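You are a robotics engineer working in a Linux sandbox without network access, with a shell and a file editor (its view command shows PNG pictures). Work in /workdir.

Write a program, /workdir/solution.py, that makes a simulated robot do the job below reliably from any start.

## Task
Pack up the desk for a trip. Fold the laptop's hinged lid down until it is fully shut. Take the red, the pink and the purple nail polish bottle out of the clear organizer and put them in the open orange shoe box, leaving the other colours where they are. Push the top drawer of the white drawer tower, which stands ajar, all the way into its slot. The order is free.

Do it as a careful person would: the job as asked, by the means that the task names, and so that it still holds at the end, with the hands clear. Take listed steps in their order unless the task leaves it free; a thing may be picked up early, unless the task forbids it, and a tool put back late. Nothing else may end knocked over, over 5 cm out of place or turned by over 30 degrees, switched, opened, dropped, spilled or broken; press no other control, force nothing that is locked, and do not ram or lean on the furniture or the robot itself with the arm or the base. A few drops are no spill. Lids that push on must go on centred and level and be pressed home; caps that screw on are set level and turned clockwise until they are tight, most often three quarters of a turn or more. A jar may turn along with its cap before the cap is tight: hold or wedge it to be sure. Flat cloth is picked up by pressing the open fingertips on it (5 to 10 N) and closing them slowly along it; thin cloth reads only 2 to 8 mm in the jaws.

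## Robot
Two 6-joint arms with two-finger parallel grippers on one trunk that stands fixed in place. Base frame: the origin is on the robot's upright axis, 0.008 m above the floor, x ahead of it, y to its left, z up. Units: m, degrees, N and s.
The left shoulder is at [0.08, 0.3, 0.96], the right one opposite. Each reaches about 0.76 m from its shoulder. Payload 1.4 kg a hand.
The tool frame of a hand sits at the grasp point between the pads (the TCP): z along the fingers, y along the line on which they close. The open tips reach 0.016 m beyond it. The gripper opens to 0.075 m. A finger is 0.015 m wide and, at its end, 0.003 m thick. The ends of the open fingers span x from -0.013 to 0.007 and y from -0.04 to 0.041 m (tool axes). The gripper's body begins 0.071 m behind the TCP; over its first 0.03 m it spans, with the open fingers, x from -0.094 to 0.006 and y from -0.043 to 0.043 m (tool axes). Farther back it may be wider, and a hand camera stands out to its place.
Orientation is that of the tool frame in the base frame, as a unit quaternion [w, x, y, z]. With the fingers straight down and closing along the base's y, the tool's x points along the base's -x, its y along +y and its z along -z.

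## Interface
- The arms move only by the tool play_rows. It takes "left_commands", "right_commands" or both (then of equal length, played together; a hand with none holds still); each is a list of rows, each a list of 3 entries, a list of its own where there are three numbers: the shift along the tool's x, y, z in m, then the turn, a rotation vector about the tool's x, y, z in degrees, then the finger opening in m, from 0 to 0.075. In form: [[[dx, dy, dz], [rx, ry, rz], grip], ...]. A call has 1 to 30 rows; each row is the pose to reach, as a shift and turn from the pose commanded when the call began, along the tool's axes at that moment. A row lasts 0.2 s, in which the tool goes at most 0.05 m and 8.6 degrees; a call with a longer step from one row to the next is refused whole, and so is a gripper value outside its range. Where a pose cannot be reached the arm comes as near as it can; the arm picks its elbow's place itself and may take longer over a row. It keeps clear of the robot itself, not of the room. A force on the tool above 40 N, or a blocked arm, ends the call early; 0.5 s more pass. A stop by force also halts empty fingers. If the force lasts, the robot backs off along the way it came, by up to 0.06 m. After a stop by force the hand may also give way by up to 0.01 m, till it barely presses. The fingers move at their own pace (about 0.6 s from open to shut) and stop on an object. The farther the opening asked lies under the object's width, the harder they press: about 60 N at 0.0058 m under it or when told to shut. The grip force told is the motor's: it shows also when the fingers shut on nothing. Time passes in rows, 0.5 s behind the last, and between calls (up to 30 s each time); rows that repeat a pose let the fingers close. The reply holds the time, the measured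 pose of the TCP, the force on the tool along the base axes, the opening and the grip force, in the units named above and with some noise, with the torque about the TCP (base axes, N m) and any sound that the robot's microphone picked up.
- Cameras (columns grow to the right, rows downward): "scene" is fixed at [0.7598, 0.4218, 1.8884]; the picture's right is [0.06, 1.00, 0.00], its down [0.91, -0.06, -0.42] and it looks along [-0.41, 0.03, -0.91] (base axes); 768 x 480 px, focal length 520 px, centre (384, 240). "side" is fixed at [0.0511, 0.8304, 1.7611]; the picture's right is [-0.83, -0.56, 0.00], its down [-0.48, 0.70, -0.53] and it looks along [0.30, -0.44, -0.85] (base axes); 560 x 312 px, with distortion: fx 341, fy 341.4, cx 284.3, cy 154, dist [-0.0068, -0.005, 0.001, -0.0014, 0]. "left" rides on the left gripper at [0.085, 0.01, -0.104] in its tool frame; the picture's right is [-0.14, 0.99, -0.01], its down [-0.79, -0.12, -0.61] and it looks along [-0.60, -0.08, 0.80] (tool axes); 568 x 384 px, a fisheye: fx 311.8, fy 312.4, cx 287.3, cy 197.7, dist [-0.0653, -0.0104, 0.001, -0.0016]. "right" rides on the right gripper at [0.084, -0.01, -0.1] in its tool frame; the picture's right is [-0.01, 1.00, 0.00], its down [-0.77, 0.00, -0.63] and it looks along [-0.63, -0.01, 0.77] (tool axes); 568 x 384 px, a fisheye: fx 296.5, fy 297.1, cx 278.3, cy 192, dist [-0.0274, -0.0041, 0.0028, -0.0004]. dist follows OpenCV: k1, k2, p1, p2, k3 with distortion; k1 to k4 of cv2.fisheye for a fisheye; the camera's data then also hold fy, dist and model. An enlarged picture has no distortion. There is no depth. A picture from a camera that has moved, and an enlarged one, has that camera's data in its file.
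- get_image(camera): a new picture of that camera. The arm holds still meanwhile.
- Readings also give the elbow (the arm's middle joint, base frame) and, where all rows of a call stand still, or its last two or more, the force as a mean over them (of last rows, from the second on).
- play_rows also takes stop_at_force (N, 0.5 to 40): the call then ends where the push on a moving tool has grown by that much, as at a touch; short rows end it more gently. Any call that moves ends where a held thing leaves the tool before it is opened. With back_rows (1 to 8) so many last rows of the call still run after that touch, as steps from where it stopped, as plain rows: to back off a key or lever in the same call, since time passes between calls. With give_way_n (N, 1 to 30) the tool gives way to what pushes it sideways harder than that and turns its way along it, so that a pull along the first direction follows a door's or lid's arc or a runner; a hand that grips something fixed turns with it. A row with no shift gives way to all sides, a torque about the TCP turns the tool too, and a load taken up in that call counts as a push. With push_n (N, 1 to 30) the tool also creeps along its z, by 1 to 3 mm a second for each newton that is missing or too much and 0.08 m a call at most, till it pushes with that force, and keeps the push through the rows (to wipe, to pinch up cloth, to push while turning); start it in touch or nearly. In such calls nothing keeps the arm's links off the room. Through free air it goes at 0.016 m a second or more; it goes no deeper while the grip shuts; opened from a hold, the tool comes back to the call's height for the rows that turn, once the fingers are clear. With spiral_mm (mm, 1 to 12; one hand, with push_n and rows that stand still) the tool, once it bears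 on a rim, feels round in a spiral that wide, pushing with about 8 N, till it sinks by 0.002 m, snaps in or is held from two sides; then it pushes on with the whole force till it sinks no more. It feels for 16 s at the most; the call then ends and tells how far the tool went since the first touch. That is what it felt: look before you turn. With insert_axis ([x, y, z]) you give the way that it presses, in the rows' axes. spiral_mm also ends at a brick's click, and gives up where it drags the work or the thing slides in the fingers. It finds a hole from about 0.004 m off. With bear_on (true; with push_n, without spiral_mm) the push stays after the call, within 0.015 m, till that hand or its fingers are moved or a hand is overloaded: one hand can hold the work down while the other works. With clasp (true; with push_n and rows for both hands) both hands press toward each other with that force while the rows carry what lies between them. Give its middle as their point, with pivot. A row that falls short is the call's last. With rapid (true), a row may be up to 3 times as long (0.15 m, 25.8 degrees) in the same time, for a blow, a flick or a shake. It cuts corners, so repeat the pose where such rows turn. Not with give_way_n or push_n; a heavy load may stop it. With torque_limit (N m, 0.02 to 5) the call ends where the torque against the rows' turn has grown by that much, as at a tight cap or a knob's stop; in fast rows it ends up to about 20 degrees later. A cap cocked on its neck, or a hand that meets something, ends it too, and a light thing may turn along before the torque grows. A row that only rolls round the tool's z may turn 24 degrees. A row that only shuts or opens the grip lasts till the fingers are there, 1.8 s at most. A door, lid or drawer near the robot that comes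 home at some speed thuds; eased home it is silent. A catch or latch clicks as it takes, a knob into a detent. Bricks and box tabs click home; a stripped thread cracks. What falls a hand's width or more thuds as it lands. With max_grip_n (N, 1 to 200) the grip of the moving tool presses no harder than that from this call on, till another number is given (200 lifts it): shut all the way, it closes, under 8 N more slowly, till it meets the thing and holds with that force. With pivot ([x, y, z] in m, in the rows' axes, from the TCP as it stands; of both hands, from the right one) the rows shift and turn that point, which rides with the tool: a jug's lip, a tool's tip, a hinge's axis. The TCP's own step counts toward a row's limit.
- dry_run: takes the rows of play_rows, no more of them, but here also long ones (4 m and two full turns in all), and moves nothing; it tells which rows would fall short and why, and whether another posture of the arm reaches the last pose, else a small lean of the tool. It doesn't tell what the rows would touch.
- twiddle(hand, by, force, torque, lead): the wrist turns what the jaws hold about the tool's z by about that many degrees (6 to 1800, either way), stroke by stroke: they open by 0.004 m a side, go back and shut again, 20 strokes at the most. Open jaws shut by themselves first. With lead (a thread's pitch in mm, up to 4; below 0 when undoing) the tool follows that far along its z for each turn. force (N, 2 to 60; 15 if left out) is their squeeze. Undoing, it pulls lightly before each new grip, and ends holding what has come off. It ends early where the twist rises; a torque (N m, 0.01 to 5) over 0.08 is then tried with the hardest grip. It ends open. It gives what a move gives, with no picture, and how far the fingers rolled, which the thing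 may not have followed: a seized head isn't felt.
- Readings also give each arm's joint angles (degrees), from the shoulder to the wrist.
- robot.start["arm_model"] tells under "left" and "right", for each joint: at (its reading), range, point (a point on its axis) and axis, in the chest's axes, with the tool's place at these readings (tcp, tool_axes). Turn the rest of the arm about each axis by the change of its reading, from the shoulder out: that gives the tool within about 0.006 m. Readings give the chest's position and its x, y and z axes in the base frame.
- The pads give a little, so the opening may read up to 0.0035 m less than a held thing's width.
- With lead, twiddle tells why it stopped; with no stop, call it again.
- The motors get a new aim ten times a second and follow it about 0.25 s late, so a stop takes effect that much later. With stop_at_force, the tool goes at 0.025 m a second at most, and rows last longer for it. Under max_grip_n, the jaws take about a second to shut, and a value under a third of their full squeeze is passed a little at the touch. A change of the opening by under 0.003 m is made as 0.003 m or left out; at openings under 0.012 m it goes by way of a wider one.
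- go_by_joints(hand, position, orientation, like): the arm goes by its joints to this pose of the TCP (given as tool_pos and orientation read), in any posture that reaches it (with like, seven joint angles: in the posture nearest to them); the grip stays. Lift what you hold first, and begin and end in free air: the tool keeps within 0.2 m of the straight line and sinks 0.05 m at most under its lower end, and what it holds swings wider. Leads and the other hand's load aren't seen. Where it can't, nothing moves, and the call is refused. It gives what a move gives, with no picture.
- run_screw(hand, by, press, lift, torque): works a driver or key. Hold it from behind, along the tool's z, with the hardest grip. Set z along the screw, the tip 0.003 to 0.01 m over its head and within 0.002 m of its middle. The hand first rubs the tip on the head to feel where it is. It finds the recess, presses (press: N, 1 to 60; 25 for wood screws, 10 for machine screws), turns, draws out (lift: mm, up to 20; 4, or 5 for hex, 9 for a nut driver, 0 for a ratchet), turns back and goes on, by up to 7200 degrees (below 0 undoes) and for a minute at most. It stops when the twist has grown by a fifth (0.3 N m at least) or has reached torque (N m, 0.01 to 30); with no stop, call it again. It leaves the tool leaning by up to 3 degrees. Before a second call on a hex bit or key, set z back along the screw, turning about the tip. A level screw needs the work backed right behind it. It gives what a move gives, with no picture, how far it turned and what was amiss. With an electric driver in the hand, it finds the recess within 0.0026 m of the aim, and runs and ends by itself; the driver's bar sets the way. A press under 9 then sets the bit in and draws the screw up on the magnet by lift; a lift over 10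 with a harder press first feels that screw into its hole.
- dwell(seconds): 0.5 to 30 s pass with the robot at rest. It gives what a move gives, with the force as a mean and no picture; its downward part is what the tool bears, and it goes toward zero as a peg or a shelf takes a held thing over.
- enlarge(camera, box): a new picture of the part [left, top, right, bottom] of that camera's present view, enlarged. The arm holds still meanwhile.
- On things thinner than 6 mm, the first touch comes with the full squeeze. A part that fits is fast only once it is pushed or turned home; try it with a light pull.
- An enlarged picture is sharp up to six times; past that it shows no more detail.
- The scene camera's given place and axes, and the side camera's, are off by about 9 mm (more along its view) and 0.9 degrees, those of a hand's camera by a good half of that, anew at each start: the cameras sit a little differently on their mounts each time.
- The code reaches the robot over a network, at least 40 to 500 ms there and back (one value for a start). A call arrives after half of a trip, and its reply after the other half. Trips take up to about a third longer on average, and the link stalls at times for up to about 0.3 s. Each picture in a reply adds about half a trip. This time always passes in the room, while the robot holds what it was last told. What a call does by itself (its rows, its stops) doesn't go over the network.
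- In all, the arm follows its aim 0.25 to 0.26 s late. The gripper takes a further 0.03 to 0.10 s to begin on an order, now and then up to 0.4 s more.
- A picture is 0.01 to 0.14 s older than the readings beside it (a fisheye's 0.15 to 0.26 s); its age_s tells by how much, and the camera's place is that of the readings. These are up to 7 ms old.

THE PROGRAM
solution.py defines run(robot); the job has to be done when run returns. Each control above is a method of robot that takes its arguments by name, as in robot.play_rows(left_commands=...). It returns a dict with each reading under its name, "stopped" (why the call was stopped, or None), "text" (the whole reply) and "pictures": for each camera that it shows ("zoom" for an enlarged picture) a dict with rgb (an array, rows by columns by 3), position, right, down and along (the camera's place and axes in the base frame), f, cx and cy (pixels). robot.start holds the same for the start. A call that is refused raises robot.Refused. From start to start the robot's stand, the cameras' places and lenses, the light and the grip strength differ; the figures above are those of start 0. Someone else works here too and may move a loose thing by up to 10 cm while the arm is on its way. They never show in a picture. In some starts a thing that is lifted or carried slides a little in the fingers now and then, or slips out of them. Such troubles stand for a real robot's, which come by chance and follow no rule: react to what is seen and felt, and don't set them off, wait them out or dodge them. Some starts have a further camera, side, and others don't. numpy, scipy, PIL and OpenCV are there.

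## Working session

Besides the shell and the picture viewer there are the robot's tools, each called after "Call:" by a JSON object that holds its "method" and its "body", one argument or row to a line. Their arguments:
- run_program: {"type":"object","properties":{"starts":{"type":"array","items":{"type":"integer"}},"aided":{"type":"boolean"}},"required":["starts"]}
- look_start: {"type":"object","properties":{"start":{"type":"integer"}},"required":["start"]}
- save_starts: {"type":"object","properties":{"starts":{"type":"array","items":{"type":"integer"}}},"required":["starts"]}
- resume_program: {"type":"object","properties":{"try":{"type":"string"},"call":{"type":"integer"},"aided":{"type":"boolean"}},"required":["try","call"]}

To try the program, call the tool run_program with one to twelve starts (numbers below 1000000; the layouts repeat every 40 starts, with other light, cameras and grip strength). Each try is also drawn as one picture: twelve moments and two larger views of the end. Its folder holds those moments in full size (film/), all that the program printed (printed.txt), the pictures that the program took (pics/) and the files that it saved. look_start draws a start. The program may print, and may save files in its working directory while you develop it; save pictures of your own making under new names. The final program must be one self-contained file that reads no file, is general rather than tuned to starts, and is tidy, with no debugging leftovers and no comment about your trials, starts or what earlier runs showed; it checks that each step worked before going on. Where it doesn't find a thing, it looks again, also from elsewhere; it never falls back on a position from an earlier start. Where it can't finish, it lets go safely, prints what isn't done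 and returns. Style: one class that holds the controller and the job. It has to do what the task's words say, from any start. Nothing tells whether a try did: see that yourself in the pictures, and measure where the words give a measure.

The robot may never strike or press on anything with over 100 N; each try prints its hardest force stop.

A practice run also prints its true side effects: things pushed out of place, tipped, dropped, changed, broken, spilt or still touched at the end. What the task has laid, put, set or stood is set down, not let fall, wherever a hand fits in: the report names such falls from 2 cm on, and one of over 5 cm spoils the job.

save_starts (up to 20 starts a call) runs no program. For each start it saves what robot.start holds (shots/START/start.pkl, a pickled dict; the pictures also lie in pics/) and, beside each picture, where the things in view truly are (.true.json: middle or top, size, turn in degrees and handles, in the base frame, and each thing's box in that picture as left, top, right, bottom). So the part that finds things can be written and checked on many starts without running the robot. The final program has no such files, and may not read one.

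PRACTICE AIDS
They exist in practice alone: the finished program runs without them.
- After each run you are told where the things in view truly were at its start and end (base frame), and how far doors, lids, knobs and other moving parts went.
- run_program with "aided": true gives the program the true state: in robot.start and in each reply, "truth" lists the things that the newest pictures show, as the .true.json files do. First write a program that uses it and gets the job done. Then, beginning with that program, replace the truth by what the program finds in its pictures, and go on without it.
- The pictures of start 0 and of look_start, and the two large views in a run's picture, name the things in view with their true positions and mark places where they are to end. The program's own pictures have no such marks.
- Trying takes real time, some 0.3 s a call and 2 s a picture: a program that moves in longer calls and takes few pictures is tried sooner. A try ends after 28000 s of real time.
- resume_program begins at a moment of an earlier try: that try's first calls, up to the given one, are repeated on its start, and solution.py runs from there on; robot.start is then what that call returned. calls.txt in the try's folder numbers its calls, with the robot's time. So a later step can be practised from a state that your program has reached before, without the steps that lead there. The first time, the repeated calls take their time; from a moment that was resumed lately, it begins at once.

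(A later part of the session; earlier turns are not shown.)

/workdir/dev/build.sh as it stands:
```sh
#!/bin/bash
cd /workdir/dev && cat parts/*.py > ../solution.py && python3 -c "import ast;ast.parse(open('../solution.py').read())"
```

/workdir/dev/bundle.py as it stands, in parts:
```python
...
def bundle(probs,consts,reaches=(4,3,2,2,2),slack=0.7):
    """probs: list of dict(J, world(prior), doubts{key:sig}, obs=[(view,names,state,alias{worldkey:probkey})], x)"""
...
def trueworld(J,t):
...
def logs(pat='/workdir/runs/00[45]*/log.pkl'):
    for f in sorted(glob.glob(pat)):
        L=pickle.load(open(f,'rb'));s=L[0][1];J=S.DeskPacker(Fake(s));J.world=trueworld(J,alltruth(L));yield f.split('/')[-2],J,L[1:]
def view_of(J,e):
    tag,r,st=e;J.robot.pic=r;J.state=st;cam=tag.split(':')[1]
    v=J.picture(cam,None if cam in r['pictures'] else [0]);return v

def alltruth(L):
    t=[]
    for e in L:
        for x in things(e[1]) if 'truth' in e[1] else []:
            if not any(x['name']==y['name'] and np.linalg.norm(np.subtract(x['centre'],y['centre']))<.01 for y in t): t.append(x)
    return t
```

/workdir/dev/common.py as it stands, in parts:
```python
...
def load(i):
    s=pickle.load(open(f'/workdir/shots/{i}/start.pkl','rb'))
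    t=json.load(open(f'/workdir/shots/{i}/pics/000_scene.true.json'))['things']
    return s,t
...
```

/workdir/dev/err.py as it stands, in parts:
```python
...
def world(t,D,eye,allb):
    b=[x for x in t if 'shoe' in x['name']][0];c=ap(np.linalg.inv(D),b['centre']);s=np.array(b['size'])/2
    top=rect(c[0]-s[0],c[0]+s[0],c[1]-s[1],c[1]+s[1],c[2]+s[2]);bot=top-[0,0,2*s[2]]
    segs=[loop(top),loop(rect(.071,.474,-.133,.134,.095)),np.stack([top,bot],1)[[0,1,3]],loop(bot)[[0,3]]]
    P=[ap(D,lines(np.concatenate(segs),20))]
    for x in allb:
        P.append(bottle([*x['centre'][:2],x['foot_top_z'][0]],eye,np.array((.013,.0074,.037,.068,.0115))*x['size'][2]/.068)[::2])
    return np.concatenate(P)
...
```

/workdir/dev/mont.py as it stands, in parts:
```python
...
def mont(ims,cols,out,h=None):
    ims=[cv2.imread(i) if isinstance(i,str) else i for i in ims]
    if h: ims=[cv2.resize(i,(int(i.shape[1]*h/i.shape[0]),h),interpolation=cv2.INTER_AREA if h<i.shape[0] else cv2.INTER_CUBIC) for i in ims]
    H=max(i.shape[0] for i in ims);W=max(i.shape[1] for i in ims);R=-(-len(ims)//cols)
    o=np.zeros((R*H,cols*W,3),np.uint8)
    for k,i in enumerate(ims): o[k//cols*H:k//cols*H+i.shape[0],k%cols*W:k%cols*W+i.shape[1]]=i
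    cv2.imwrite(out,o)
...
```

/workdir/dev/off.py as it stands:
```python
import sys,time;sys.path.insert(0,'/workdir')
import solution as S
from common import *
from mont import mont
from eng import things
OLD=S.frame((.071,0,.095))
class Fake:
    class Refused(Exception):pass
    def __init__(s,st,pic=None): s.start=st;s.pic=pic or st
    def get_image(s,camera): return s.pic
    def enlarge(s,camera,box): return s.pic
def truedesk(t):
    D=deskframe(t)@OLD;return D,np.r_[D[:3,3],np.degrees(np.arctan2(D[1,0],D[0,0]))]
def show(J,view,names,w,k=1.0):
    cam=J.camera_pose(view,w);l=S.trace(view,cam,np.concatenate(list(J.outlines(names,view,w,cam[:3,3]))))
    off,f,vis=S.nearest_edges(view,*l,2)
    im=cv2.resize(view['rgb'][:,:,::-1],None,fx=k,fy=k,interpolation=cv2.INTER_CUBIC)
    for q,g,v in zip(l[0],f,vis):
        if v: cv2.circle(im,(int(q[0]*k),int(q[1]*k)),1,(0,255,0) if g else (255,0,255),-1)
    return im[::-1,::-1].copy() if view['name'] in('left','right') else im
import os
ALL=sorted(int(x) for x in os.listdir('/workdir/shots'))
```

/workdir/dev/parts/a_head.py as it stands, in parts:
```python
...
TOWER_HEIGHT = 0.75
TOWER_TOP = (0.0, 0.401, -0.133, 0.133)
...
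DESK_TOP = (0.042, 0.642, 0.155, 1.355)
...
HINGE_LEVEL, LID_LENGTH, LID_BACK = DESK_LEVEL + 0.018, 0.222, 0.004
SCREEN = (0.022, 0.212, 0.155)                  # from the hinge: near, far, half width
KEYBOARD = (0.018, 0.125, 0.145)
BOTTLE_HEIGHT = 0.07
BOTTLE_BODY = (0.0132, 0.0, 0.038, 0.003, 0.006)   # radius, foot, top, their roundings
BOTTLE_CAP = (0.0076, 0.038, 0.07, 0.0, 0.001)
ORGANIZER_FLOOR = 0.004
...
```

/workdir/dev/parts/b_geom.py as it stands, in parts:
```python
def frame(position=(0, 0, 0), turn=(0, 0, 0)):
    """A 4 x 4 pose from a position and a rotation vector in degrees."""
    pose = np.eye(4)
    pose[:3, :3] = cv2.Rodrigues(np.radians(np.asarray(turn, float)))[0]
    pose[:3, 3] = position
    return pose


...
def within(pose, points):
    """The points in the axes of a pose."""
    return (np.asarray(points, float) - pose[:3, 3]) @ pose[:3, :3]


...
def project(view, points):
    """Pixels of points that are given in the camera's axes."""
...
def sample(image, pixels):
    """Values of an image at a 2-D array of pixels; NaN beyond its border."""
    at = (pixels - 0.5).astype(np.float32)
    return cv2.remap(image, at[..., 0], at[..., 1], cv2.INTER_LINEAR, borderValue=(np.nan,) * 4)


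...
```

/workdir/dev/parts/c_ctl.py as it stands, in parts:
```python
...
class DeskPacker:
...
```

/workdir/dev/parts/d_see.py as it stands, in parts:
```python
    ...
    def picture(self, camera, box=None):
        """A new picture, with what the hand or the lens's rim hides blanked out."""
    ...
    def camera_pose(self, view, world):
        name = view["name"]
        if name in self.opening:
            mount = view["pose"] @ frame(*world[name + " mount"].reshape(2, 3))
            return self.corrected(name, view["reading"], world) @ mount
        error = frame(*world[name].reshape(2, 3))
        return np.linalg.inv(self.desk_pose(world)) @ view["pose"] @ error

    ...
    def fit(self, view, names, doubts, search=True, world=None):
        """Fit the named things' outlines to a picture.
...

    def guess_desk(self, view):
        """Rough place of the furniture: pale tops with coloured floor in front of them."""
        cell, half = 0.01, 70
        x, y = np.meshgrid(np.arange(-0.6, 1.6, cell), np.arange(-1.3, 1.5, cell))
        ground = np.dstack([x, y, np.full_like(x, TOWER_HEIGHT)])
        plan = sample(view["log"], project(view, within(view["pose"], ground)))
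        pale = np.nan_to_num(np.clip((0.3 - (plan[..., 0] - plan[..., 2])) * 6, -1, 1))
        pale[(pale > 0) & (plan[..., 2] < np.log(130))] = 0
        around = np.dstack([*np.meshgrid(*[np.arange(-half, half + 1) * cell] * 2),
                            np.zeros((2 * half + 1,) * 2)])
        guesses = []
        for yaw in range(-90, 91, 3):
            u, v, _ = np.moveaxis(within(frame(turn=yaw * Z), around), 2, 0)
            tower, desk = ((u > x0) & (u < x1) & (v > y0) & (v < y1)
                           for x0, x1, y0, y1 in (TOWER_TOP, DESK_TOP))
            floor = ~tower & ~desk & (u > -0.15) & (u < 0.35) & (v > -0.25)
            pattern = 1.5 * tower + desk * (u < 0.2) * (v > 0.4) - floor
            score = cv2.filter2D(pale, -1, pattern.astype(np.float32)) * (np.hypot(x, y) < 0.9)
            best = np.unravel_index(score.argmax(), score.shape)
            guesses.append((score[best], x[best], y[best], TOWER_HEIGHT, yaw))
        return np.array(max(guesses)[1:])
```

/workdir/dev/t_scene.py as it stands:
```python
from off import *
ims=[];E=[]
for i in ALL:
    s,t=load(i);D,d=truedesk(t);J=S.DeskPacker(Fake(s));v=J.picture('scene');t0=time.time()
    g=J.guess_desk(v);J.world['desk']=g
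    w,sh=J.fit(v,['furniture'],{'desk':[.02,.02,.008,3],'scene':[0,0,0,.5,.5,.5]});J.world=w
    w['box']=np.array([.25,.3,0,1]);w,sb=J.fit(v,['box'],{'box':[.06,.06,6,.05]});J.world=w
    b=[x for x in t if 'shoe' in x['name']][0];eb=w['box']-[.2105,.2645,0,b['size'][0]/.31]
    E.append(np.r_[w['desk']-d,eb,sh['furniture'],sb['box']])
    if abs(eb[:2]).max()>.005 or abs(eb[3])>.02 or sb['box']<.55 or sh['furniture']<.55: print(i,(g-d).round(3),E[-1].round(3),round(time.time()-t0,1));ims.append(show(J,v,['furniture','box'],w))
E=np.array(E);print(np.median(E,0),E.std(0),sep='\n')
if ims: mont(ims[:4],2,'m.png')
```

View /workdir/dev/m.png

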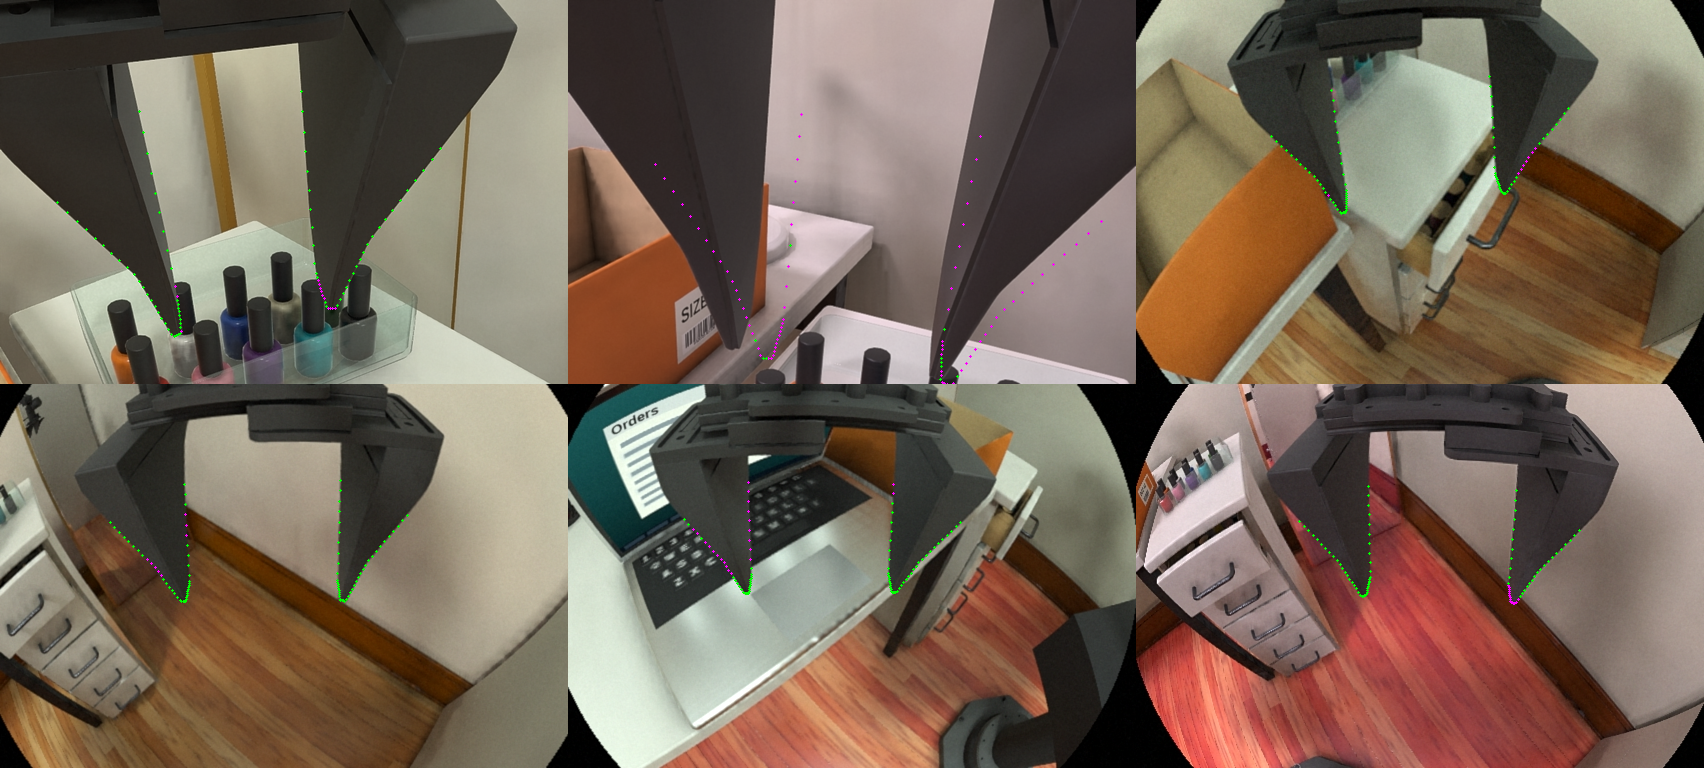

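```bash
cd /workdir/dev; python3 - <<'EOF'
import re
s=open('parts/a_head.py').read()
s=re.sub(r'FINGER_INNER = .*','FINGER_INNER = ((0.005, 0.0004, 0.016), (-0.0068, 0.0, 0.0143), (-0.04, 0.0013, -0.025))',s)
s=re.sub(r'FINGER_OUTER = .*','FINGER_OUTER = ((0.0055, 0.0029, 0.016), (0.006, 0.0075, -0.012), (0.007, 0.0182, -0.04))',s)
s=re.sub(r'TOWER_TOP = .*','TOWER_TOP = (-0.0015, 0.407, -0.135, 0.135)',s)
s=re.sub(r'TOWER_SLAB = .*','TOWER_SLAB = 0.022',s)
s=re.sub(r'DESK_TOP = .*','DESK_TOP = (0.04, 0.6, 0.155, 1.2)',s)
s=re.sub(r'BOX_SIZE = .*','BOX_SIZE = np.array([0.3095, 0.189, 0.1155])',s)
open('parts/a_head.py','w').write(s)
EOF
./build.sh
cat > cal3.py <<'EOF'
from bundle import *
probs=[];sg=[.0028,.0028,.006,.3,.3,.3]
for n,J,L in logs():
    prior=dict(J.world);w0=dict(J.world);db={'box':[.0005,.0005,.2,.003],'bottle size':[.005]};obs=[]
    for b in('red','pink','purple'): db[b]=[.0005,.0005,0,0,0,0]
    for h in('left','right'):
        best=(0,None)
        for e in [e for e in L if e[0] in('bot:'+h,)][:3]+[('x:'+h,J.robot.start,J.robot.start)]:
            v=view_of(J,e);v['log']=v['whole'];w,sh=J.fit(v,['fingers'],{h+' mount':sg},world=prior)
            if sh['fingers']>.7: obs.append((v,['fingers'],e[2],{}));print(n,h,round(sh['fingers'],2),w[h+' mount'])
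            if sh['fingers']>best[0]: best=(sh['fingers'],w[h+' mount'])
        J.world[h+' mount']=w0[h+' mount']=best[1];db[h+' mount']=sg
    for k,e in enumerate(L):
        tag=e[0].split(':')[0]
        if tag in('bot','lap','botz'):
            v=view_of(J,e);h=v['name'];names=['laptop','furniture','box'] if tag=='lap' else ['furniture','box','red','pink','purple']
            if tag=='botz':
                if ok: v['k']=1.5;obs.append((v,names,e[2],{h:key}))
                continue
            w,sh=J.fit(v,names,{h:[.015]*3+[3.5]*3});ok=sh['box']>.6 and sh[names[0] if tag=='lap' else 'pink']>.5
            if ok: key=f'{h}#{k}';w0[key]=w[h];prior[key]=np.zeros(6);db[key]=[.05]*3+[10]*3;obs.append((v,names,e[2],{h:key}))
            else: print('skip',n,k,{a:round(b,2) for a,b in sh.items()})
    probs.append(dict(J=J,prior=prior,w=w0,doubts=db,obs=obs))
C=[('TOWER_TOP',i,.005) for i in range(4)]+[('DESK_TOP',0,.005),('DESK_TOP',2,.005),('TOWER_SLAB',0,.01),('DESK_SLAB',0,.01)]+[('BOX_SIZE',i,.0005) for i in range(3)]
C+=[('SCREEN',i,.005) for i in range(3)]+[('KEYBOARD',i,.005) for i in range(3)]+[('BOTTLE_BODY',i,.002) for i in (0,1,2,3,4)]+[('BOTTLE_CAP',i,.002) for i in (0,1,2,4)]
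bundle(probs,C,(5,3,2,2,2))
for p in probs:
    for h in('left','right'): print(p['w'][h+' mount'])
ims=[]
for p,k in((probs[1],-8),(probs[2],-8),(probs[2],-4),(probs[0],-10),(probs[3],-14),(probs[4],-1)):
    o=p['obs'][k];p['J'].state=o[2];ims.append(show(p['J'],o[0],o[1],{**p['w'],**{a:p['w'][b] for a,b in o[3].items()}}))
mont(ims,3,'m.png',420)
EOF
time python3 cal3.py
```

```text
004_start3 left 0.94 [ 0.0026 -0.0004 -0.0109  0.0241  0.0782 -0.0306]
004_start3 left 0.93 [ 0.0028 -0.0007 -0.0111  0.0186  0.077  -0.0599]
004_start3 left 1.0 [ 0.0028 -0.0011 -0.0109  0.0447  0.0929 -0.0505]
004_start3 right 0.8 [ 0.0036 -0.0062  0.002   0.1176  0.1561  0.1908]
004_start9 right 0.97 [-0.0022 -0.0072  0.0126  0.1702 -0.0835  0.0236]
skip 004_start9 8 {'furniture': np.float64(0.35), 'box': np.float64(0.56), 'red': np.float64(0.85), 'pink': np.float64(0.82), 'purple': np.float64(0.75)}
skip 004_start9 10 {'furniture': np.float64(0.37), 'box': np.float64(0.55), 'red': np.float64(0.75), 'pink': np.float64(0.78), 'purple': np.float64(0.8)}
005_start11 right 0.9 [ 0.0003  0.0025 -0.0021 -0.0404  0.071   0.098 ]
005_start11 right 1.0 [ 0.0004  0.0027 -0.0016 -0.058   0.0981  0.1739]
005_start11 right 1.0 [ 0.0003  0.0025 -0.0017 -0.0656  0.0687  0.1102]
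005_start20 left 0.95 [ 0.0016 -0.0004  0.0068  0.0083  0.0728  0.1816]
005_start20 right 0.9 [-0.0037 -0.0022 -0.0053  0.1195 -0.147  -0.167 ]
005_start20 right 1.0 [-0.0041 -0.0022 -0.0059  0.0955 -0.1523 -0.2215]
005_start20 right 1.0 [-0.0038 -0.0022 -0.0055  0.0944 -0.1492 -0.2091]
skip 005_start20 26 {'laptop': np.float64(0.98), 'furniture': np.float64(0.09), 'box': np.float64(0.57)}
005_start21 left 0.91 [-0.0011  0.002   0.0005 -0.0839  0.0303  0.2025]
005_start21 left 1.0 [-0.0014  0.0019  0.0009 -0.0657  0.0472  0.2777]
005_start21 left 1.0 [-0.0013  0.0016  0.0008 -0.0618  0.0386  0.2562]
005_start21 left 0.81 [-0.0012  0.0019  0.0006 -0.0987  0.0145  0.1569]
005_start21 right 0.78 [ 0.0004 -0.0006 -0.0022  0.039   0.038   0.0593]
skip 005_start21 7 {'furniture': np.float64(0.6), 'box': np.float64(0.9), 'red': np.float64(0.26), 'pink': np.float64(0.5), 'purple': np.float64(0.62)}
skip 005_start21 13 {'furniture': np.float64(0.39), 'box': np.float64(0.79), 'red': np.float64(0.53), 'pink': np.float64(0.44), 'purple': np.float64(0.57)}
skip 005_start21 24 {'laptop': np.float64(0.87), 'furniture': np.float64(0.24), 'box': np.float64(0.42)}
reach 5 inl 0.574; reach 3 inl 0.701; reach 2 inl 0.726; reach 2 inl 0.731; reach 2 inl 0.737; 
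TOWER_TOP 0 -0.0015 -> -0.0006 +- 0.0005
TOWER_TOP 1 0.407 -> 0.4081 +- 0.0005
TOWER_TOP 2 -0.135 -> -0.1355 +- 0.0003
TOWER_TOP 3 0.135 -> 0.1344 +- 0.0002
DESK_TOP 0 0.04 -> 0.0397 +- 0.0003
DESK_TOP 2 0.155 -> 0.1538 +- 0.0003
TOWER_SLAB 0 0.022 -> 0.0265 +- 0.0018
DESK_SLAB 0 0.028 -> 0.0281 +- 0.0005
BOX_SIZE 0 0.3095 -> 0.3075 +- 0.0005
BOX_SIZE 1 0.189 -> 0.1887 +- 0.0003
BOX_SIZE 2 0.1155 -> 0.1154 +- 0.0002
SCREEN 0 0.022 -> 0.0263 +- 0.0003
SCREEN 1 0.212 -> 0.2088 +- 0.0003
SCREEN 2 0.155 -> 0.1532 +- 0.0002
KEYBOARD 0 0.018 -> 0.0125 +- 0.0003
KEYBOARD 1 0.125 -> 0.1206 +- 0.0003
KEYBOARD 2 0.145 -> 0.148 +- 0.0002
BOTTLE_BODY 0 0.0132 -> 0.0127 +- 0.0
BOTTLE_BODY 1 0.0 -> 0.0001 +- 0.0006
BOTTLE_BODY 2 0.038 -> 0.0379 +- 0.0005
BOTTLE_BODY 3 0.003 -> 0.0061 +- 0.0009
BOTTLE_BODY 4 0.006 -> 0.0061 +- 0.0008
BOTTLE_CAP 0 0.0076 -> 0.0069 +- 0.0
BOTTLE_CAP 1 0.038 -> 0.0371 +- 0.0002
BOTTLE_CAP 2 0.07 -> 0.0694 +- 0.0002
BOTTLE_CAP 4 0.001 -> 0.0002 +- 0.0003
[ 0.0027 -0.0007 -0.0112  0.0259  0.0772 -0.116 ]
[ 0.0037 -0.0062  0.0021  0.1095  0.1648  0.2538]
[-0.     -0.0001 -0.0008  0.0114  0.0026 -0.0053]
[-0.0022 -0.0072  0.0126  0.1852 -0.0896  0.0281]
[-0.     -0.0002  0.0001  0.0147 -0.0026  0.013 ]
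[ 0.0002  0.0027 -0.0018 -0.0021  0.1479  0.2225]
[ 0.0016 -0.0005  0.0069 -0.0108  0.0694  0.2185]
[-0.0039 -0.0022 -0.0055  0.1115 -0.1416 -0.3263]
[-0.0013  0.0016  0.0007 -0.2038  0.0953  0.3569]
[ 0.0004 -0.0006 -0.0023  0.0557  0.0475  0.0741]
real	1m0.125s
user	1m47.511s
sys	0m2.067s
```

View /workdir/dev/m.png

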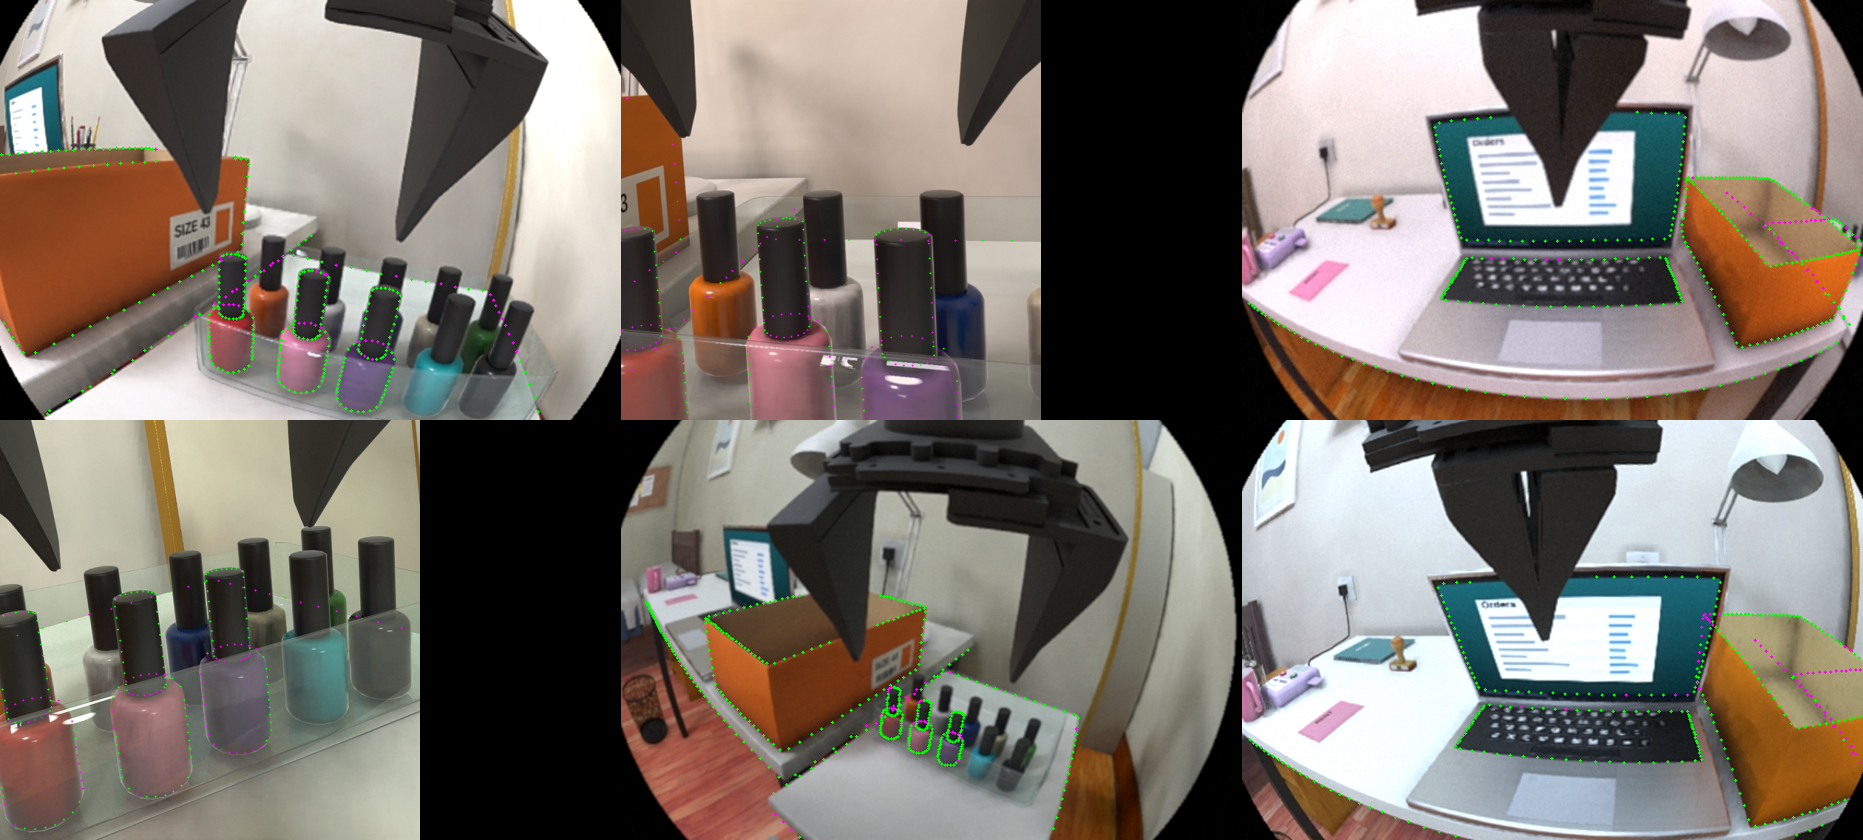

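```bash
cd /workdir/dev; python3 - <<'EOF'
import re
s=open('parts/a_head.py').read()
s=s.replace('SCREEN = (0.022, 0.212, 0.155) ','SCREEN = (0.026, 0.209, 0.153) ').replace('KEYBOARD = (0.018, 0.125, 0.145)','KEYBOARD = (0.0125, 0.1205, 0.148)')
s=s.replace('(0.0132, 0.0, 0.038, 0.003, 0.006)','(0.0128, 0.0, 0.038, 0.006, 0.006)').replace('(0.0076, 0.038, 0.07, 0.0, 0.001)','(0.007, 0.0373, 0.0696, 0.0, 0.0003)')
s=s.replace('TOWER_SLAB = 0.022','TOWER_SLAB = 0.024').replace('[0.3095, 0.189, 0.1155]','[0.3085, 0.1887, 0.1155]').replace('(-0.0015, 0.407, -0.135, 0.135)','(-0.0015, 0.408, -0.135, 0.135)').replace('0.155, 1.2)','0.154, 1.2)')
open('parts/a_head.py','w').write(s)
EOF
./build.sh
cat > t_fing.py <<'EOF'
from bundle import *
sg=[.004,.004,.008,.3,.3,.3];ims=[]
for n,J,L in logs():
    R=[]
    for e in L:
        if e[0].startswith('bot:'):
            v=view_of(J,e);h=v['name'];v['log']=v['whole'];w,sh=J.fit(v,['fingers'],{h+' mount':sg});R.append(np.r_[w[h+' mount'][:3]*1e3,sh['fingers']])
            if sh['fingers']<.7: ims.append(show(J,v,['fingers'],w))
    R=np.array(R);print(n,R[:,3].round(2),R[R[:,3]>.7].std(0))
r=[]
for i in ALL:
    s,t=load(i);J=S.DeskPacker(Fake(s))
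    for h in('left','right'):
        v=J.picture(h);v['log']=v['whole'];w,sh=J.fit(v,['fingers'],{h+' mount':sg});r.append(sh['fingers'])
        if sh['fingers']<.6: ims.append(show(J,v,['fingers'],w))
print(np.sort(r).round(2))
if ims: mont(ims[:6],3,'m.png')
EOF
time python3 t_fing.py
```

```text
004_start3 [0.94 0.93 1.   1.   1.   1.   0.86 1.   0.93] [0.2015 0.1914 0.1783 0.046 ]
004_start9 [0.91 0.83 0.97 1.   1.   1.   1.   0.99 0.94] [0.213  1.016  0.1864 0.0549]
005_start11 [0.9  1.   1.   0.97 0.99 0.98 1.   0.99 1.  ] [0.1149 0.1471 0.1882 0.0311]
005_start20 [0.9  1.   1.   0.99 0.99 0.98 0.95 0.99 1.  ] [0.1476 0.1912 0.189  0.0312]
005_start21 [0.91 1.   1.   1.   1.   1.   1.   1.   0.98] [0.1102 0.1517 0.1876 0.0286]
[0.33 0.34 0.34 0.44 0.47 0.51 0.52 0.53 0.55 0.55 0.57 0.58 0.59 0.59 0.59 0.61 0.61 0.62 0.62 0.62 0.62 0.62 0.62 0.64 0.64 0.65 0.65 0.65 0.66 0.67 0.67 0.67 0.68 0.68 0.68 0.69 0.69 0.69 0.69
 0.7  0.7  0.72 0.72 0.73 0.73 0.73 0.73 0.74 0.75 0.75 0.76 0.76 0.76 0.76 0.76 0.76 0.76 0.77 0.78 0.78 0.78 0.8  0.81 0.81 0.82 0.82 0.82 0.83 0.83 0.84 0.84 0.84 0.84 0.85 0.85 0.85 0.86 0.88
 0.88 0.88 0.89 0.89 0.9  0.9  0.9  0.9  0.9  0.91 0.91 0.91 0.92 0.92 0.93 0.93 0.93 0.93 0.93 0.94 0.94 0.95 0.97 0.97 0.98 0.98]
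real	0m15.339s
user	0m29.905s
sys	0m0.515s
```

```bash
cd /workdir/dev; python3 - <<'EOF'
s=open('parts/d_see.py').read()
i=s.index('    def guess_desk')
s=s[:i]+'''    def guess_desks(self, view, count=4):
        """Rough places for the furniture: pale tops with coloured floor in front of them."""
        cell, half, yaws = 0.01, 70, range(-90, 91, 3)
        x, y = np.meshgrid(np.arange(-0.6, 1.6, cell), np.arange(-1.3, 1.5, cell))
        ground = np.dstack([x, y, np.full_like(x, TOWER_HEIGHT)])
        plan = sample(view["log"], project(view, within(view["pose"], ground)))
        pale = np.nan_to_num(np.clip((0.3 - (plan[..., 0] - plan[..., 2])) * 6, -1, 1))
        pale[(pale > 0) & (plan[..., 2] < np.log(130))] = 0
        around = np.dstack([*np.meshgrid(*[np.arange(-half, half + 1) * cell] * 2),
                            np.zeros((2 * half + 1,) * 2)])
        scores = []
        for yaw in yaws:
            u, v, _ = np.moveaxis(within(frame(turn=yaw * Z), around), 2, 0)
            tower, desk = ((u > x0) & (u < x1) & (v > y0) & (v < y1)
                           for x0, x1, y0, y1 in (TOWER_TOP, DESK_TOP))
            floor = ~tower & ~desk & (u > -0.15) & (u < 0.35) & (v > -0.25)
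            pattern = 1.5 * tower + desk * (u < 0.2) * np.sign(v - 0.37) - floor
            scores.append(cv2.filter2D(pale, -1, pattern.astype(np.float32)))
        scores = np.array(scores) * (np.hypot(x, y) < 0.9)
        for _ in range(count):
            turn, *best = np.unravel_index(scores.argmax(), scores.shape)
            at = x[*best], y[*best]
            scores[:, np.hypot(x - at[0], y - at[1]) < 0.12] = 0
            yield np.array([*at, TOWER_HEIGHT, yaws[turn]])

'''
open('parts/d_see.py','w').write(s)
s=open('t_scene.py').read()
s=s.replace("""    g=J.guess_desk(v);J.world['desk']=g
    w,sh=J.fit(v,['furniture'],{'desk':[.02,.02,.008,3],'scene':[0,0,0,.5,.5,.5]});J.world=w
""","""    R=[J.fit(v,['furniture'],{'desk':[.025,.025,.01,3],'scene':[0,0,0,.5,.5,.5]},world={**J.world,'desk':g}) for g in J.guess_desks(v)]
    g=np.array([r[1]['furniture'] for r in R]);w,sh=R[g.argmax()];J.world=w
""").replace('(g-d).round(3)','g.round(2)').replace('>.005 or','>.006 or g.argmax() or')
open('t_scene.py','w').write(s)
EOF
./build.sh; python3 --version; time python3 t_scene.py
```

```text
Python 3.13.15
1 [0.36 0.88 0.47 0.4 ] [ 0.009 -0.014 -0.005 -0.466 -0.     0.001  0.368 -0.     0.88   0.819] 0.9
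2 [0.93 0.33 0.93 0.35] [ 0.004  0.02  -0.002  0.716 -0.001  0.     0.05   0.007  0.933  0.812] 0.9
5 [0.88 0.89 0.29 0.59] [-0.024 -0.01  -0.002 -0.975 -0.001 -0.001 -0.137 -0.007  0.894  0.66 ] 1.0
6 [0.89 0.2  0.88 0.25] [-0.009  0.006 -0.007 -0.563  0.008 -0.     0.028  0.018  0.893  0.66 ] 1.0
11 [0.99 0.31 0.26 0.26] [ 0.007  0.003  0.014  0.344  0.007 -0.001  0.047  0.009  0.992  0.521] 0.9
12 [0.34 0.31 0.88 0.29] [ 0.004  0.001 -0.003 -0.728 -0.     0.     0.331  0.007  0.882  0.906] 0.9
18 [0.26 0.92 0.24 0.3 ] [-0.002  0.003  0.007 -1.246 -0.    -0.     0.109  0.003  0.923  0.852] 0.9
20 [0.92 0.92 0.2  0.19] [ 0.027  0.015  0.011  0.725 -0.003 -0.005 -0.183 -0.012  0.923  0.674] 0.9
37 [0.96 0.97 0.35 0.96] [-0.042 -0.005 -0.006 -0.513  0.002 -0.    -0.037  0.005  0.971  0.914] 0.9
41 [0.66 0.39 0.47 0.48] [-0.006  0.007  0.001 -0.177  0.008  0.003  0.495  0.03   0.66   0.889] 0.9
[-0.0011 -0.0028  0.0031 -0.224   0.0006 -0.0001  0.0944 -0.      0.9278  0.816 ]
[0.0133 0.0112 0.0072 0.5166 0.0025 0.0018 0.3189 0.01   0.0736 0.1014]
real	0m48.657s
user	1m27.281s
sys	0m1.737s
```

```bash
cd /workdir/dev
cat > v3.py <<'EOF'
from bundle import *
ims=[]
for n,J,L in logs():
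    for e in L:
        if e[0].startswith('tower') or (e[0].startswith('org') and '9' in n):
            v=view_of(J,e);print(n,v['rgb'].shape,v['f']);ims.append(v['rgb'][:,:,::-1])
mont(ims,3,'m.png',500)
EOF
python3 v3.py
```

```text
004_start9 (480, 768, 3) 3043.4
005_start11 (480, 768, 3) 1250.7
005_start20 (480, 768, 3) 1639.9
005_start21 (480, 768, 3) 1303.9
```

View /workdir/dev/m.png

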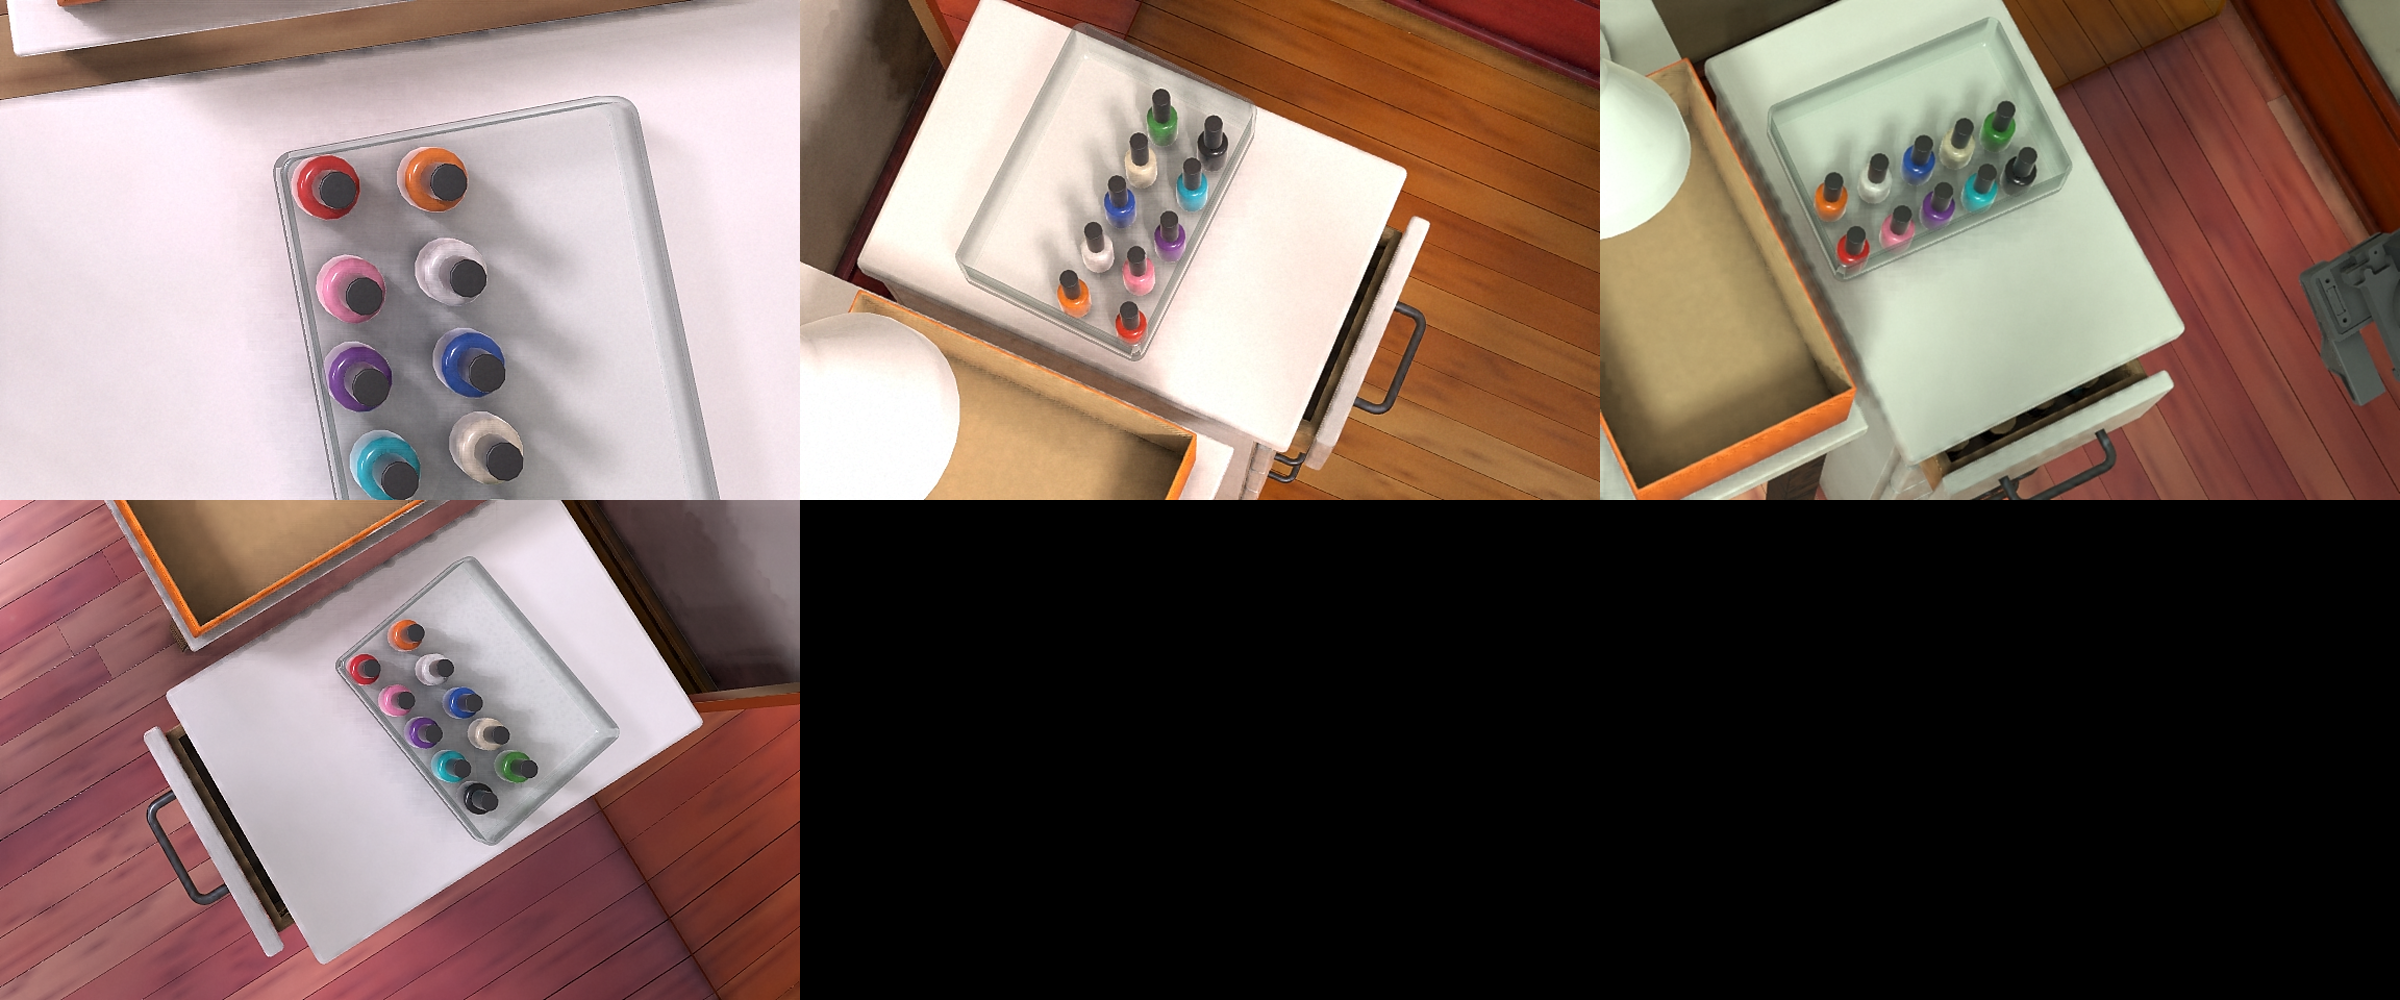

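```bash
cd /workdir/dev; cat > col.py <<'EOF'
from bundle import *
NAMES='red orange pink white purple blue teal cream black green'.split()
def ten(t,D):
    bs=[x for x in t if 'polish' in x['name']]
    if len(bs)!=10: return None
    P=ap(np.linalg.inv(D),[x['centre'] for x in bs]);c=P[:,:2]-P[:,:2].mean(0);u,s,vt=np.linalg.svd(c);a=c@vt[0]*np.sign(vt[0][1]);b=c@vt[1]*np.sign(vt[1][0])
    f=sorted(np.where(b<0)[0],key=lambda i:-a[i]);k=sorted(np.where(b>=0)[0],key=lambda i:-a[i])
    if len(f)!=5: return None
    return P[np.ravel(list(zip(f,k)))]
def white(v):
    L=v['log'][::4,::4].reshape(-1,3);L=L[np.isfinite(L[:,0])&(L.max(1)<np.log(270))];m=L.min(1);return np.median(L[m>np.quantile(m,.8)],0)
def cols(J,v,w,P):
    cam=J.camera_pose(v,w);a=np.arange(8)*np.pi/4;ring=np.concatenate([np.c_[.008*np.cos(a),.008*np.sin(a),a*0+z] for z in(-.022,-.014,-.006)])
    c=S.sample(v['log'],S.project(v,S.within(cam,P[:,None]+ring)))-white(v)
    ch=c-c.mean(2,keepdims=True);s=np.linalg.norm(ch,axis=2);k=np.argsort(-s,1)[:,:14];return np.median(np.take_along_axis(c,k[...,None],1),1)
R={'scene':[],'zoom':[],'hand':[]}
for i in ALL:
    s,t=load(i);J=S.DeskPacker(Fake(s));J.world=trueworld(J,t);P=ten(t,truedesk(t)[0])
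    if P is None: continue
    v=J.picture('scene');w,sh=J.fit(v,['furniture','box'],{'scene':[.008,.008,.012,.8,.8,.8]});R['scene'].append(cols(J,v,w,P))
for n,J,L in logs():
    t=alltruth([('s',J.robot.start)]+L);P=ten(t,truedesk(t)[0])
    v=view_of(J,L[0]);w,sh=J.fit(v,['furniture','box'],{'scene':[.008,.008,.012,.8,.8,.8]})
    for e in L:
        tag=e[0].split(':')[0]
        if tag in('tower','org'): R['zoom'].append(cols(J,view_of(J,e),w,P))
        if tag=='bot':
            v=view_of(J,e);w2,sh=J.fit(v,['furniture','box','red','pink','purple'],{v['name']:[.02]*3+[3.5]*3})
            if sh['pink']>.6: R['hand'].append(cols(J,v,w2,P))
for k,A in R.items():
    A=np.array(A);print(k,len(A))
    for j,n in enumerate(NAMES):
        c=A[:,j];c=c[np.isfinite(c[:,0])];a=(2*c[:,0]-c[:,1]-c[:,2])/6**.5;b=(c[:,1]-c[:,2])/2**.5;q=[0,.1,.5,.9,1]
        if n in('red','orange','pink','purple','blue'): print(f'{n:7s} hue',np.quantile(np.degrees(np.arctan2(b,a)),q).round(0),'sat',np.quantile(np.hypot(a,b),q).round(2),'lum',np.quantile(c.mean(1),q).round(2))
EOF
python3 col.py
```

```text
scene 0Traceback (most recent call last):
  File "/workdir/dev/col.py", line 33, in <module>
    c=A[:,j];c=c[np.isfinite(c[:,0])];a=(2*c[:,0]-c[:,1]-c[:,2])/6**.5;b=(c[:,1]-c[:,2])/2**.5;q=[0,.1,.5,.9,1]
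      ~^^^^^
IndexError: too many indices for array: array is 1-dimensional, but 2 were indexed
```

```bash
cd /workdir/dev; python3 - <<'EOF'
s=open('col.py').read()
a=s.index('def ten');b=s.index('def white')
s=s[:a]+'''def ten(t,D):
    bs=[x for x in t if 'polish' in x['name']]
    if len(bs)<6: return None
    P=ap(np.linalg.inv(D),[x['centre'] for x in bs]);P=P[np.argsort(-P[:,1])];out=np.full((10,3),np.nan)
    for k in range(3):
        if len(P)<2 or abs(P[0,1]-P[1,1])>.022: break
        pr=P[:2];out[2*k:2*k+2]=pr[np.argsort(pr[:,0])];P=P[2:]
    return out if np.isfinite(out[5,0]) and out[0,1]>.06 else None
'''+s[b:]
open('col.py','w').write(s)
EOF
python3 col.py 2>&1 | grep -v Warn
```

```text
scene 17
red     hue [-6. -5. -1.  6.  8.] sat [0.34 0.39 0.49 0.59 0.6 ] lum [-1.38 -1.27 -1.02 -0.89 -0.73]
orange  hue [15. 19. 23. 28. 30.] sat [0.36 0.39 0.53 0.62 0.64] lum [-1.11 -1.05 -0.87 -0.72 -0.69]
pink    hue [-33. -31. -24. -18. -11.] sat [0.18 0.19 0.24 0.27 0.3 ] lum [-0.99 -0.91 -0.8  -0.54 -0.46]
purple  hue [-96. -92. -87. -83. -78.] sat [0.15 0.16 0.23 0.29 0.39] lum [-1.34 -1.28 -1.1  -0.9  -0.81]
blue    hue [-146. -145. -138. -134. -130.] sat [0.22 0.29 0.37 0.45 0.48] lum [-1.27 -1.26 -1.13 -1.   -0.9 ]
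zoom 7
red     hue [-8. -7.  0. 10. 10.] sat [0.59 0.67 0.81 0.89 0.9 ] lum [-0.92 -0.91 -0.83 -0.74 -0.68]
orange  hue [25. 25. 32. 35. 36.] sat [0.6  0.66 0.84 0.98 1.02] lum [-0.74 -0.72 -0.68 -0.55 -0.49]
pink    hue [-31. -30. -24. -20. -18.] sat [0.25 0.29 0.34 0.37 0.38] lum [-0.47 -0.42 -0.31 -0.23 -0.15]
purple  hue [-82. -82. -79. -77. -77.] sat [0.26 0.34 0.4  0.47 0.48] lum [-0.85 -0.81 -0.72 -0.63 -0.56]
blue    hue [-147. -146. -143. -139. -138.] sat [0.49 0.55 0.62 0.7  0.7 ] lum [-0.96 -0.95 -0.84 -0.71 -0.62]
hand 43
red     hue [-8. -6.  1.  8. 10.] sat [0.31 0.32 0.4  0.47 0.64] lum [-0.98 -0.75 -0.72 -0.68 -0.63]
orange  hue [-20.  20.  29.  35.  36.] sat [0.06 0.33 0.73 0.85 0.92] lum [-1.41 -1.09 -0.99 -0.9  -0.55]
pink    hue [-33. -32. -23. -16. -12.] sat [0.16 0.18 0.23 0.29 0.31] lum [-0.72 -0.57 -0.45 -0.36 -0.3 ]
purple  hue [-106. -103.  -89.  -81.  -79.] sat [0.11 0.14 0.22 0.24 0.25] lum [-1.11 -0.9  -0.64 -0.59 -0.51]
blue    hue [-164. -141. -137.  -94.   -4.] sat [0.05 0.08 0.31 0.54 0.56] lum [-1.56 -1.48 -1.3  -1.09 -0.96]
```

```bash
cd /workdir/dev; python3 - <<'EOF'
from bundle import *
s,t=load(7)
m=s['arm_model']['left']
for k,v in m.items():
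    if isinstance(v,list) and isinstance(v[0],dict):
        for j in v: print(j)
    else: print(k,v)
print([j['range'] for j in s['arm_model']['right']['joints']])
for i in range(40):
    s,t=load(i);D,d=truedesk(t);Di=np.linalg.inv(D);l=[x for x in t if x['name']=='laptop lid'][0]
    L=ap(Di,[.06,.3,.96]);R=ap(Di,[.06,-.3,.96])
    if abs(d[3])<20 or i<5: print(i,round(d[3]),L.round(2),R[:2].round(2),l['now'],round(np.hypot(.2625-.222*np.cos(np.radians(l['now']))-L[0],max(.47-L[1],0)),3))
EOF
```

```text
at [0.04, 26.72, 0.0, 93.32, 60.11, 89.65, -0.31]
range [[-148.0, 173.0], [-88.0, 118.0], [0.0, 0.0], [2.0, 175.0], [-88.0, 88.0], [2.0, 178.0], [-118.0, 118.0]]
point [[0.06, 0.3, -0.0409], [0.08, 0.3, 0.0], [0.08, 0.3, 0.0], [0.1987, 0.2999, 0.2358], [0.4408, 0.2997, 0.1651], [0.4801, 0.2997, 0.091], [0.4406, 0.2995, 0.0558]]
axis [[0.0, 0.0, -1.0], [0.0008, 1.0, 0.0], [0.0, 0.0, 0.0], [0.0008, 1.0, 0.0], [0.0008, 1.0, 0.0], [1.0, -0.0008, -0.0026], [0.0026, 0.0061, 1.0]]
slides [False, False, False, False, False, False, False]
tcp [0.3962, 0.299, -0.0751]
tool_axes [[-1.0, 0.0062, 0.0025], [0.0062, 1.0, -0.0061], [-0.0026, -0.0061, -1.0]]Traceback (most recent call last):
  File "<stdin>", line 8, in <module>
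KeyError: 'joints'
```

```bash
cd /workdir/dev; python3 - <<'EOF'
from bundle import *
for i in range(40):
    s,t=load(i);D,d=truedesk(t);Di=np.linalg.inv(D);l=[x for x in t if x['name']=='laptop lid'][0]
    L=ap(Di,[.06,.3,.96]);R=ap(Di,[.06,-.3,.96])
    if abs(d[3])<20 or i<5: print(i,round(d[3]),L.round(2),R[:2].round(2),l['now'],round(np.hypot(.2625-.222*np.cos(np.radians(l['now']))-L[0],max(.47-L[1],0)),3))
print(s['arm_model']['right']['range'])
EOF
```

```text
0 49 [-0.26  0.42  0.22] [-0.71  0.03] 65.3 0.429
1 40 [-0.28  0.42  0.21] [-0.67 -0.03] 67.7 0.461
2 40 [-0.28  0.37  0.21] [-0.67 -0.09] 77.5 0.507
3 48 [-0.2   0.4   0.22] [-0.65  0.  ] 65.4 0.378
4 52 [-0.24  0.39  0.2 ] [-0.71  0.02] 68.9 0.424
5 -2 [-0.46  0.44  0.21] [-0.44 -0.16] 74.8 0.663
6 1 [-0.4   0.51  0.2 ] [-0.41 -0.09] 74.7 0.599
7 -1 [-0.4   0.46  0.2 ] [-0.38 -0.14] 74.9 0.601
9 4 [-0.42  0.48  0.21] [-0.46 -0.12] 74.7 0.625
11 6 [-0.42  0.48  0.21] [-0.48 -0.11] 79.0 0.644
12 -4 [-0.43  0.46  0.21] [-0.38 -0.14] 74.7 0.629
13 -2 [-0.4   0.49  0.2 ] [-0.38 -0.11] 77.8 0.618
18 6 [-0.37  0.38  0.21] [-0.43 -0.22] 68.1 0.556
19 5 [-0.38  0.49  0.22] [-0.43 -0.11] 65.0 0.547
20 -5 [-0.4   0.42  0.22] [-0.34 -0.17] 83.1 0.636
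24 3 [-0.37  0.28  0.21] [-0.39 -0.32] 65.9 0.571
25 -6 [-0.44  0.29  0.21] [-0.39 -0.3 ] 65.8 0.641
29 4 [-0.4   0.51  0.22] [-0.44 -0.09] 74.7 0.601
31 -7 [-0.47  0.43  0.22] [-0.4  -0.16] 74.8 0.677
[[-148.0, 173.0], [-88.0, 118.0], [0.0, 0.0], [2.0, 175.0], [-88.0, 88.0], [2.0, 178.0], [-118.0, 118.0]]
```

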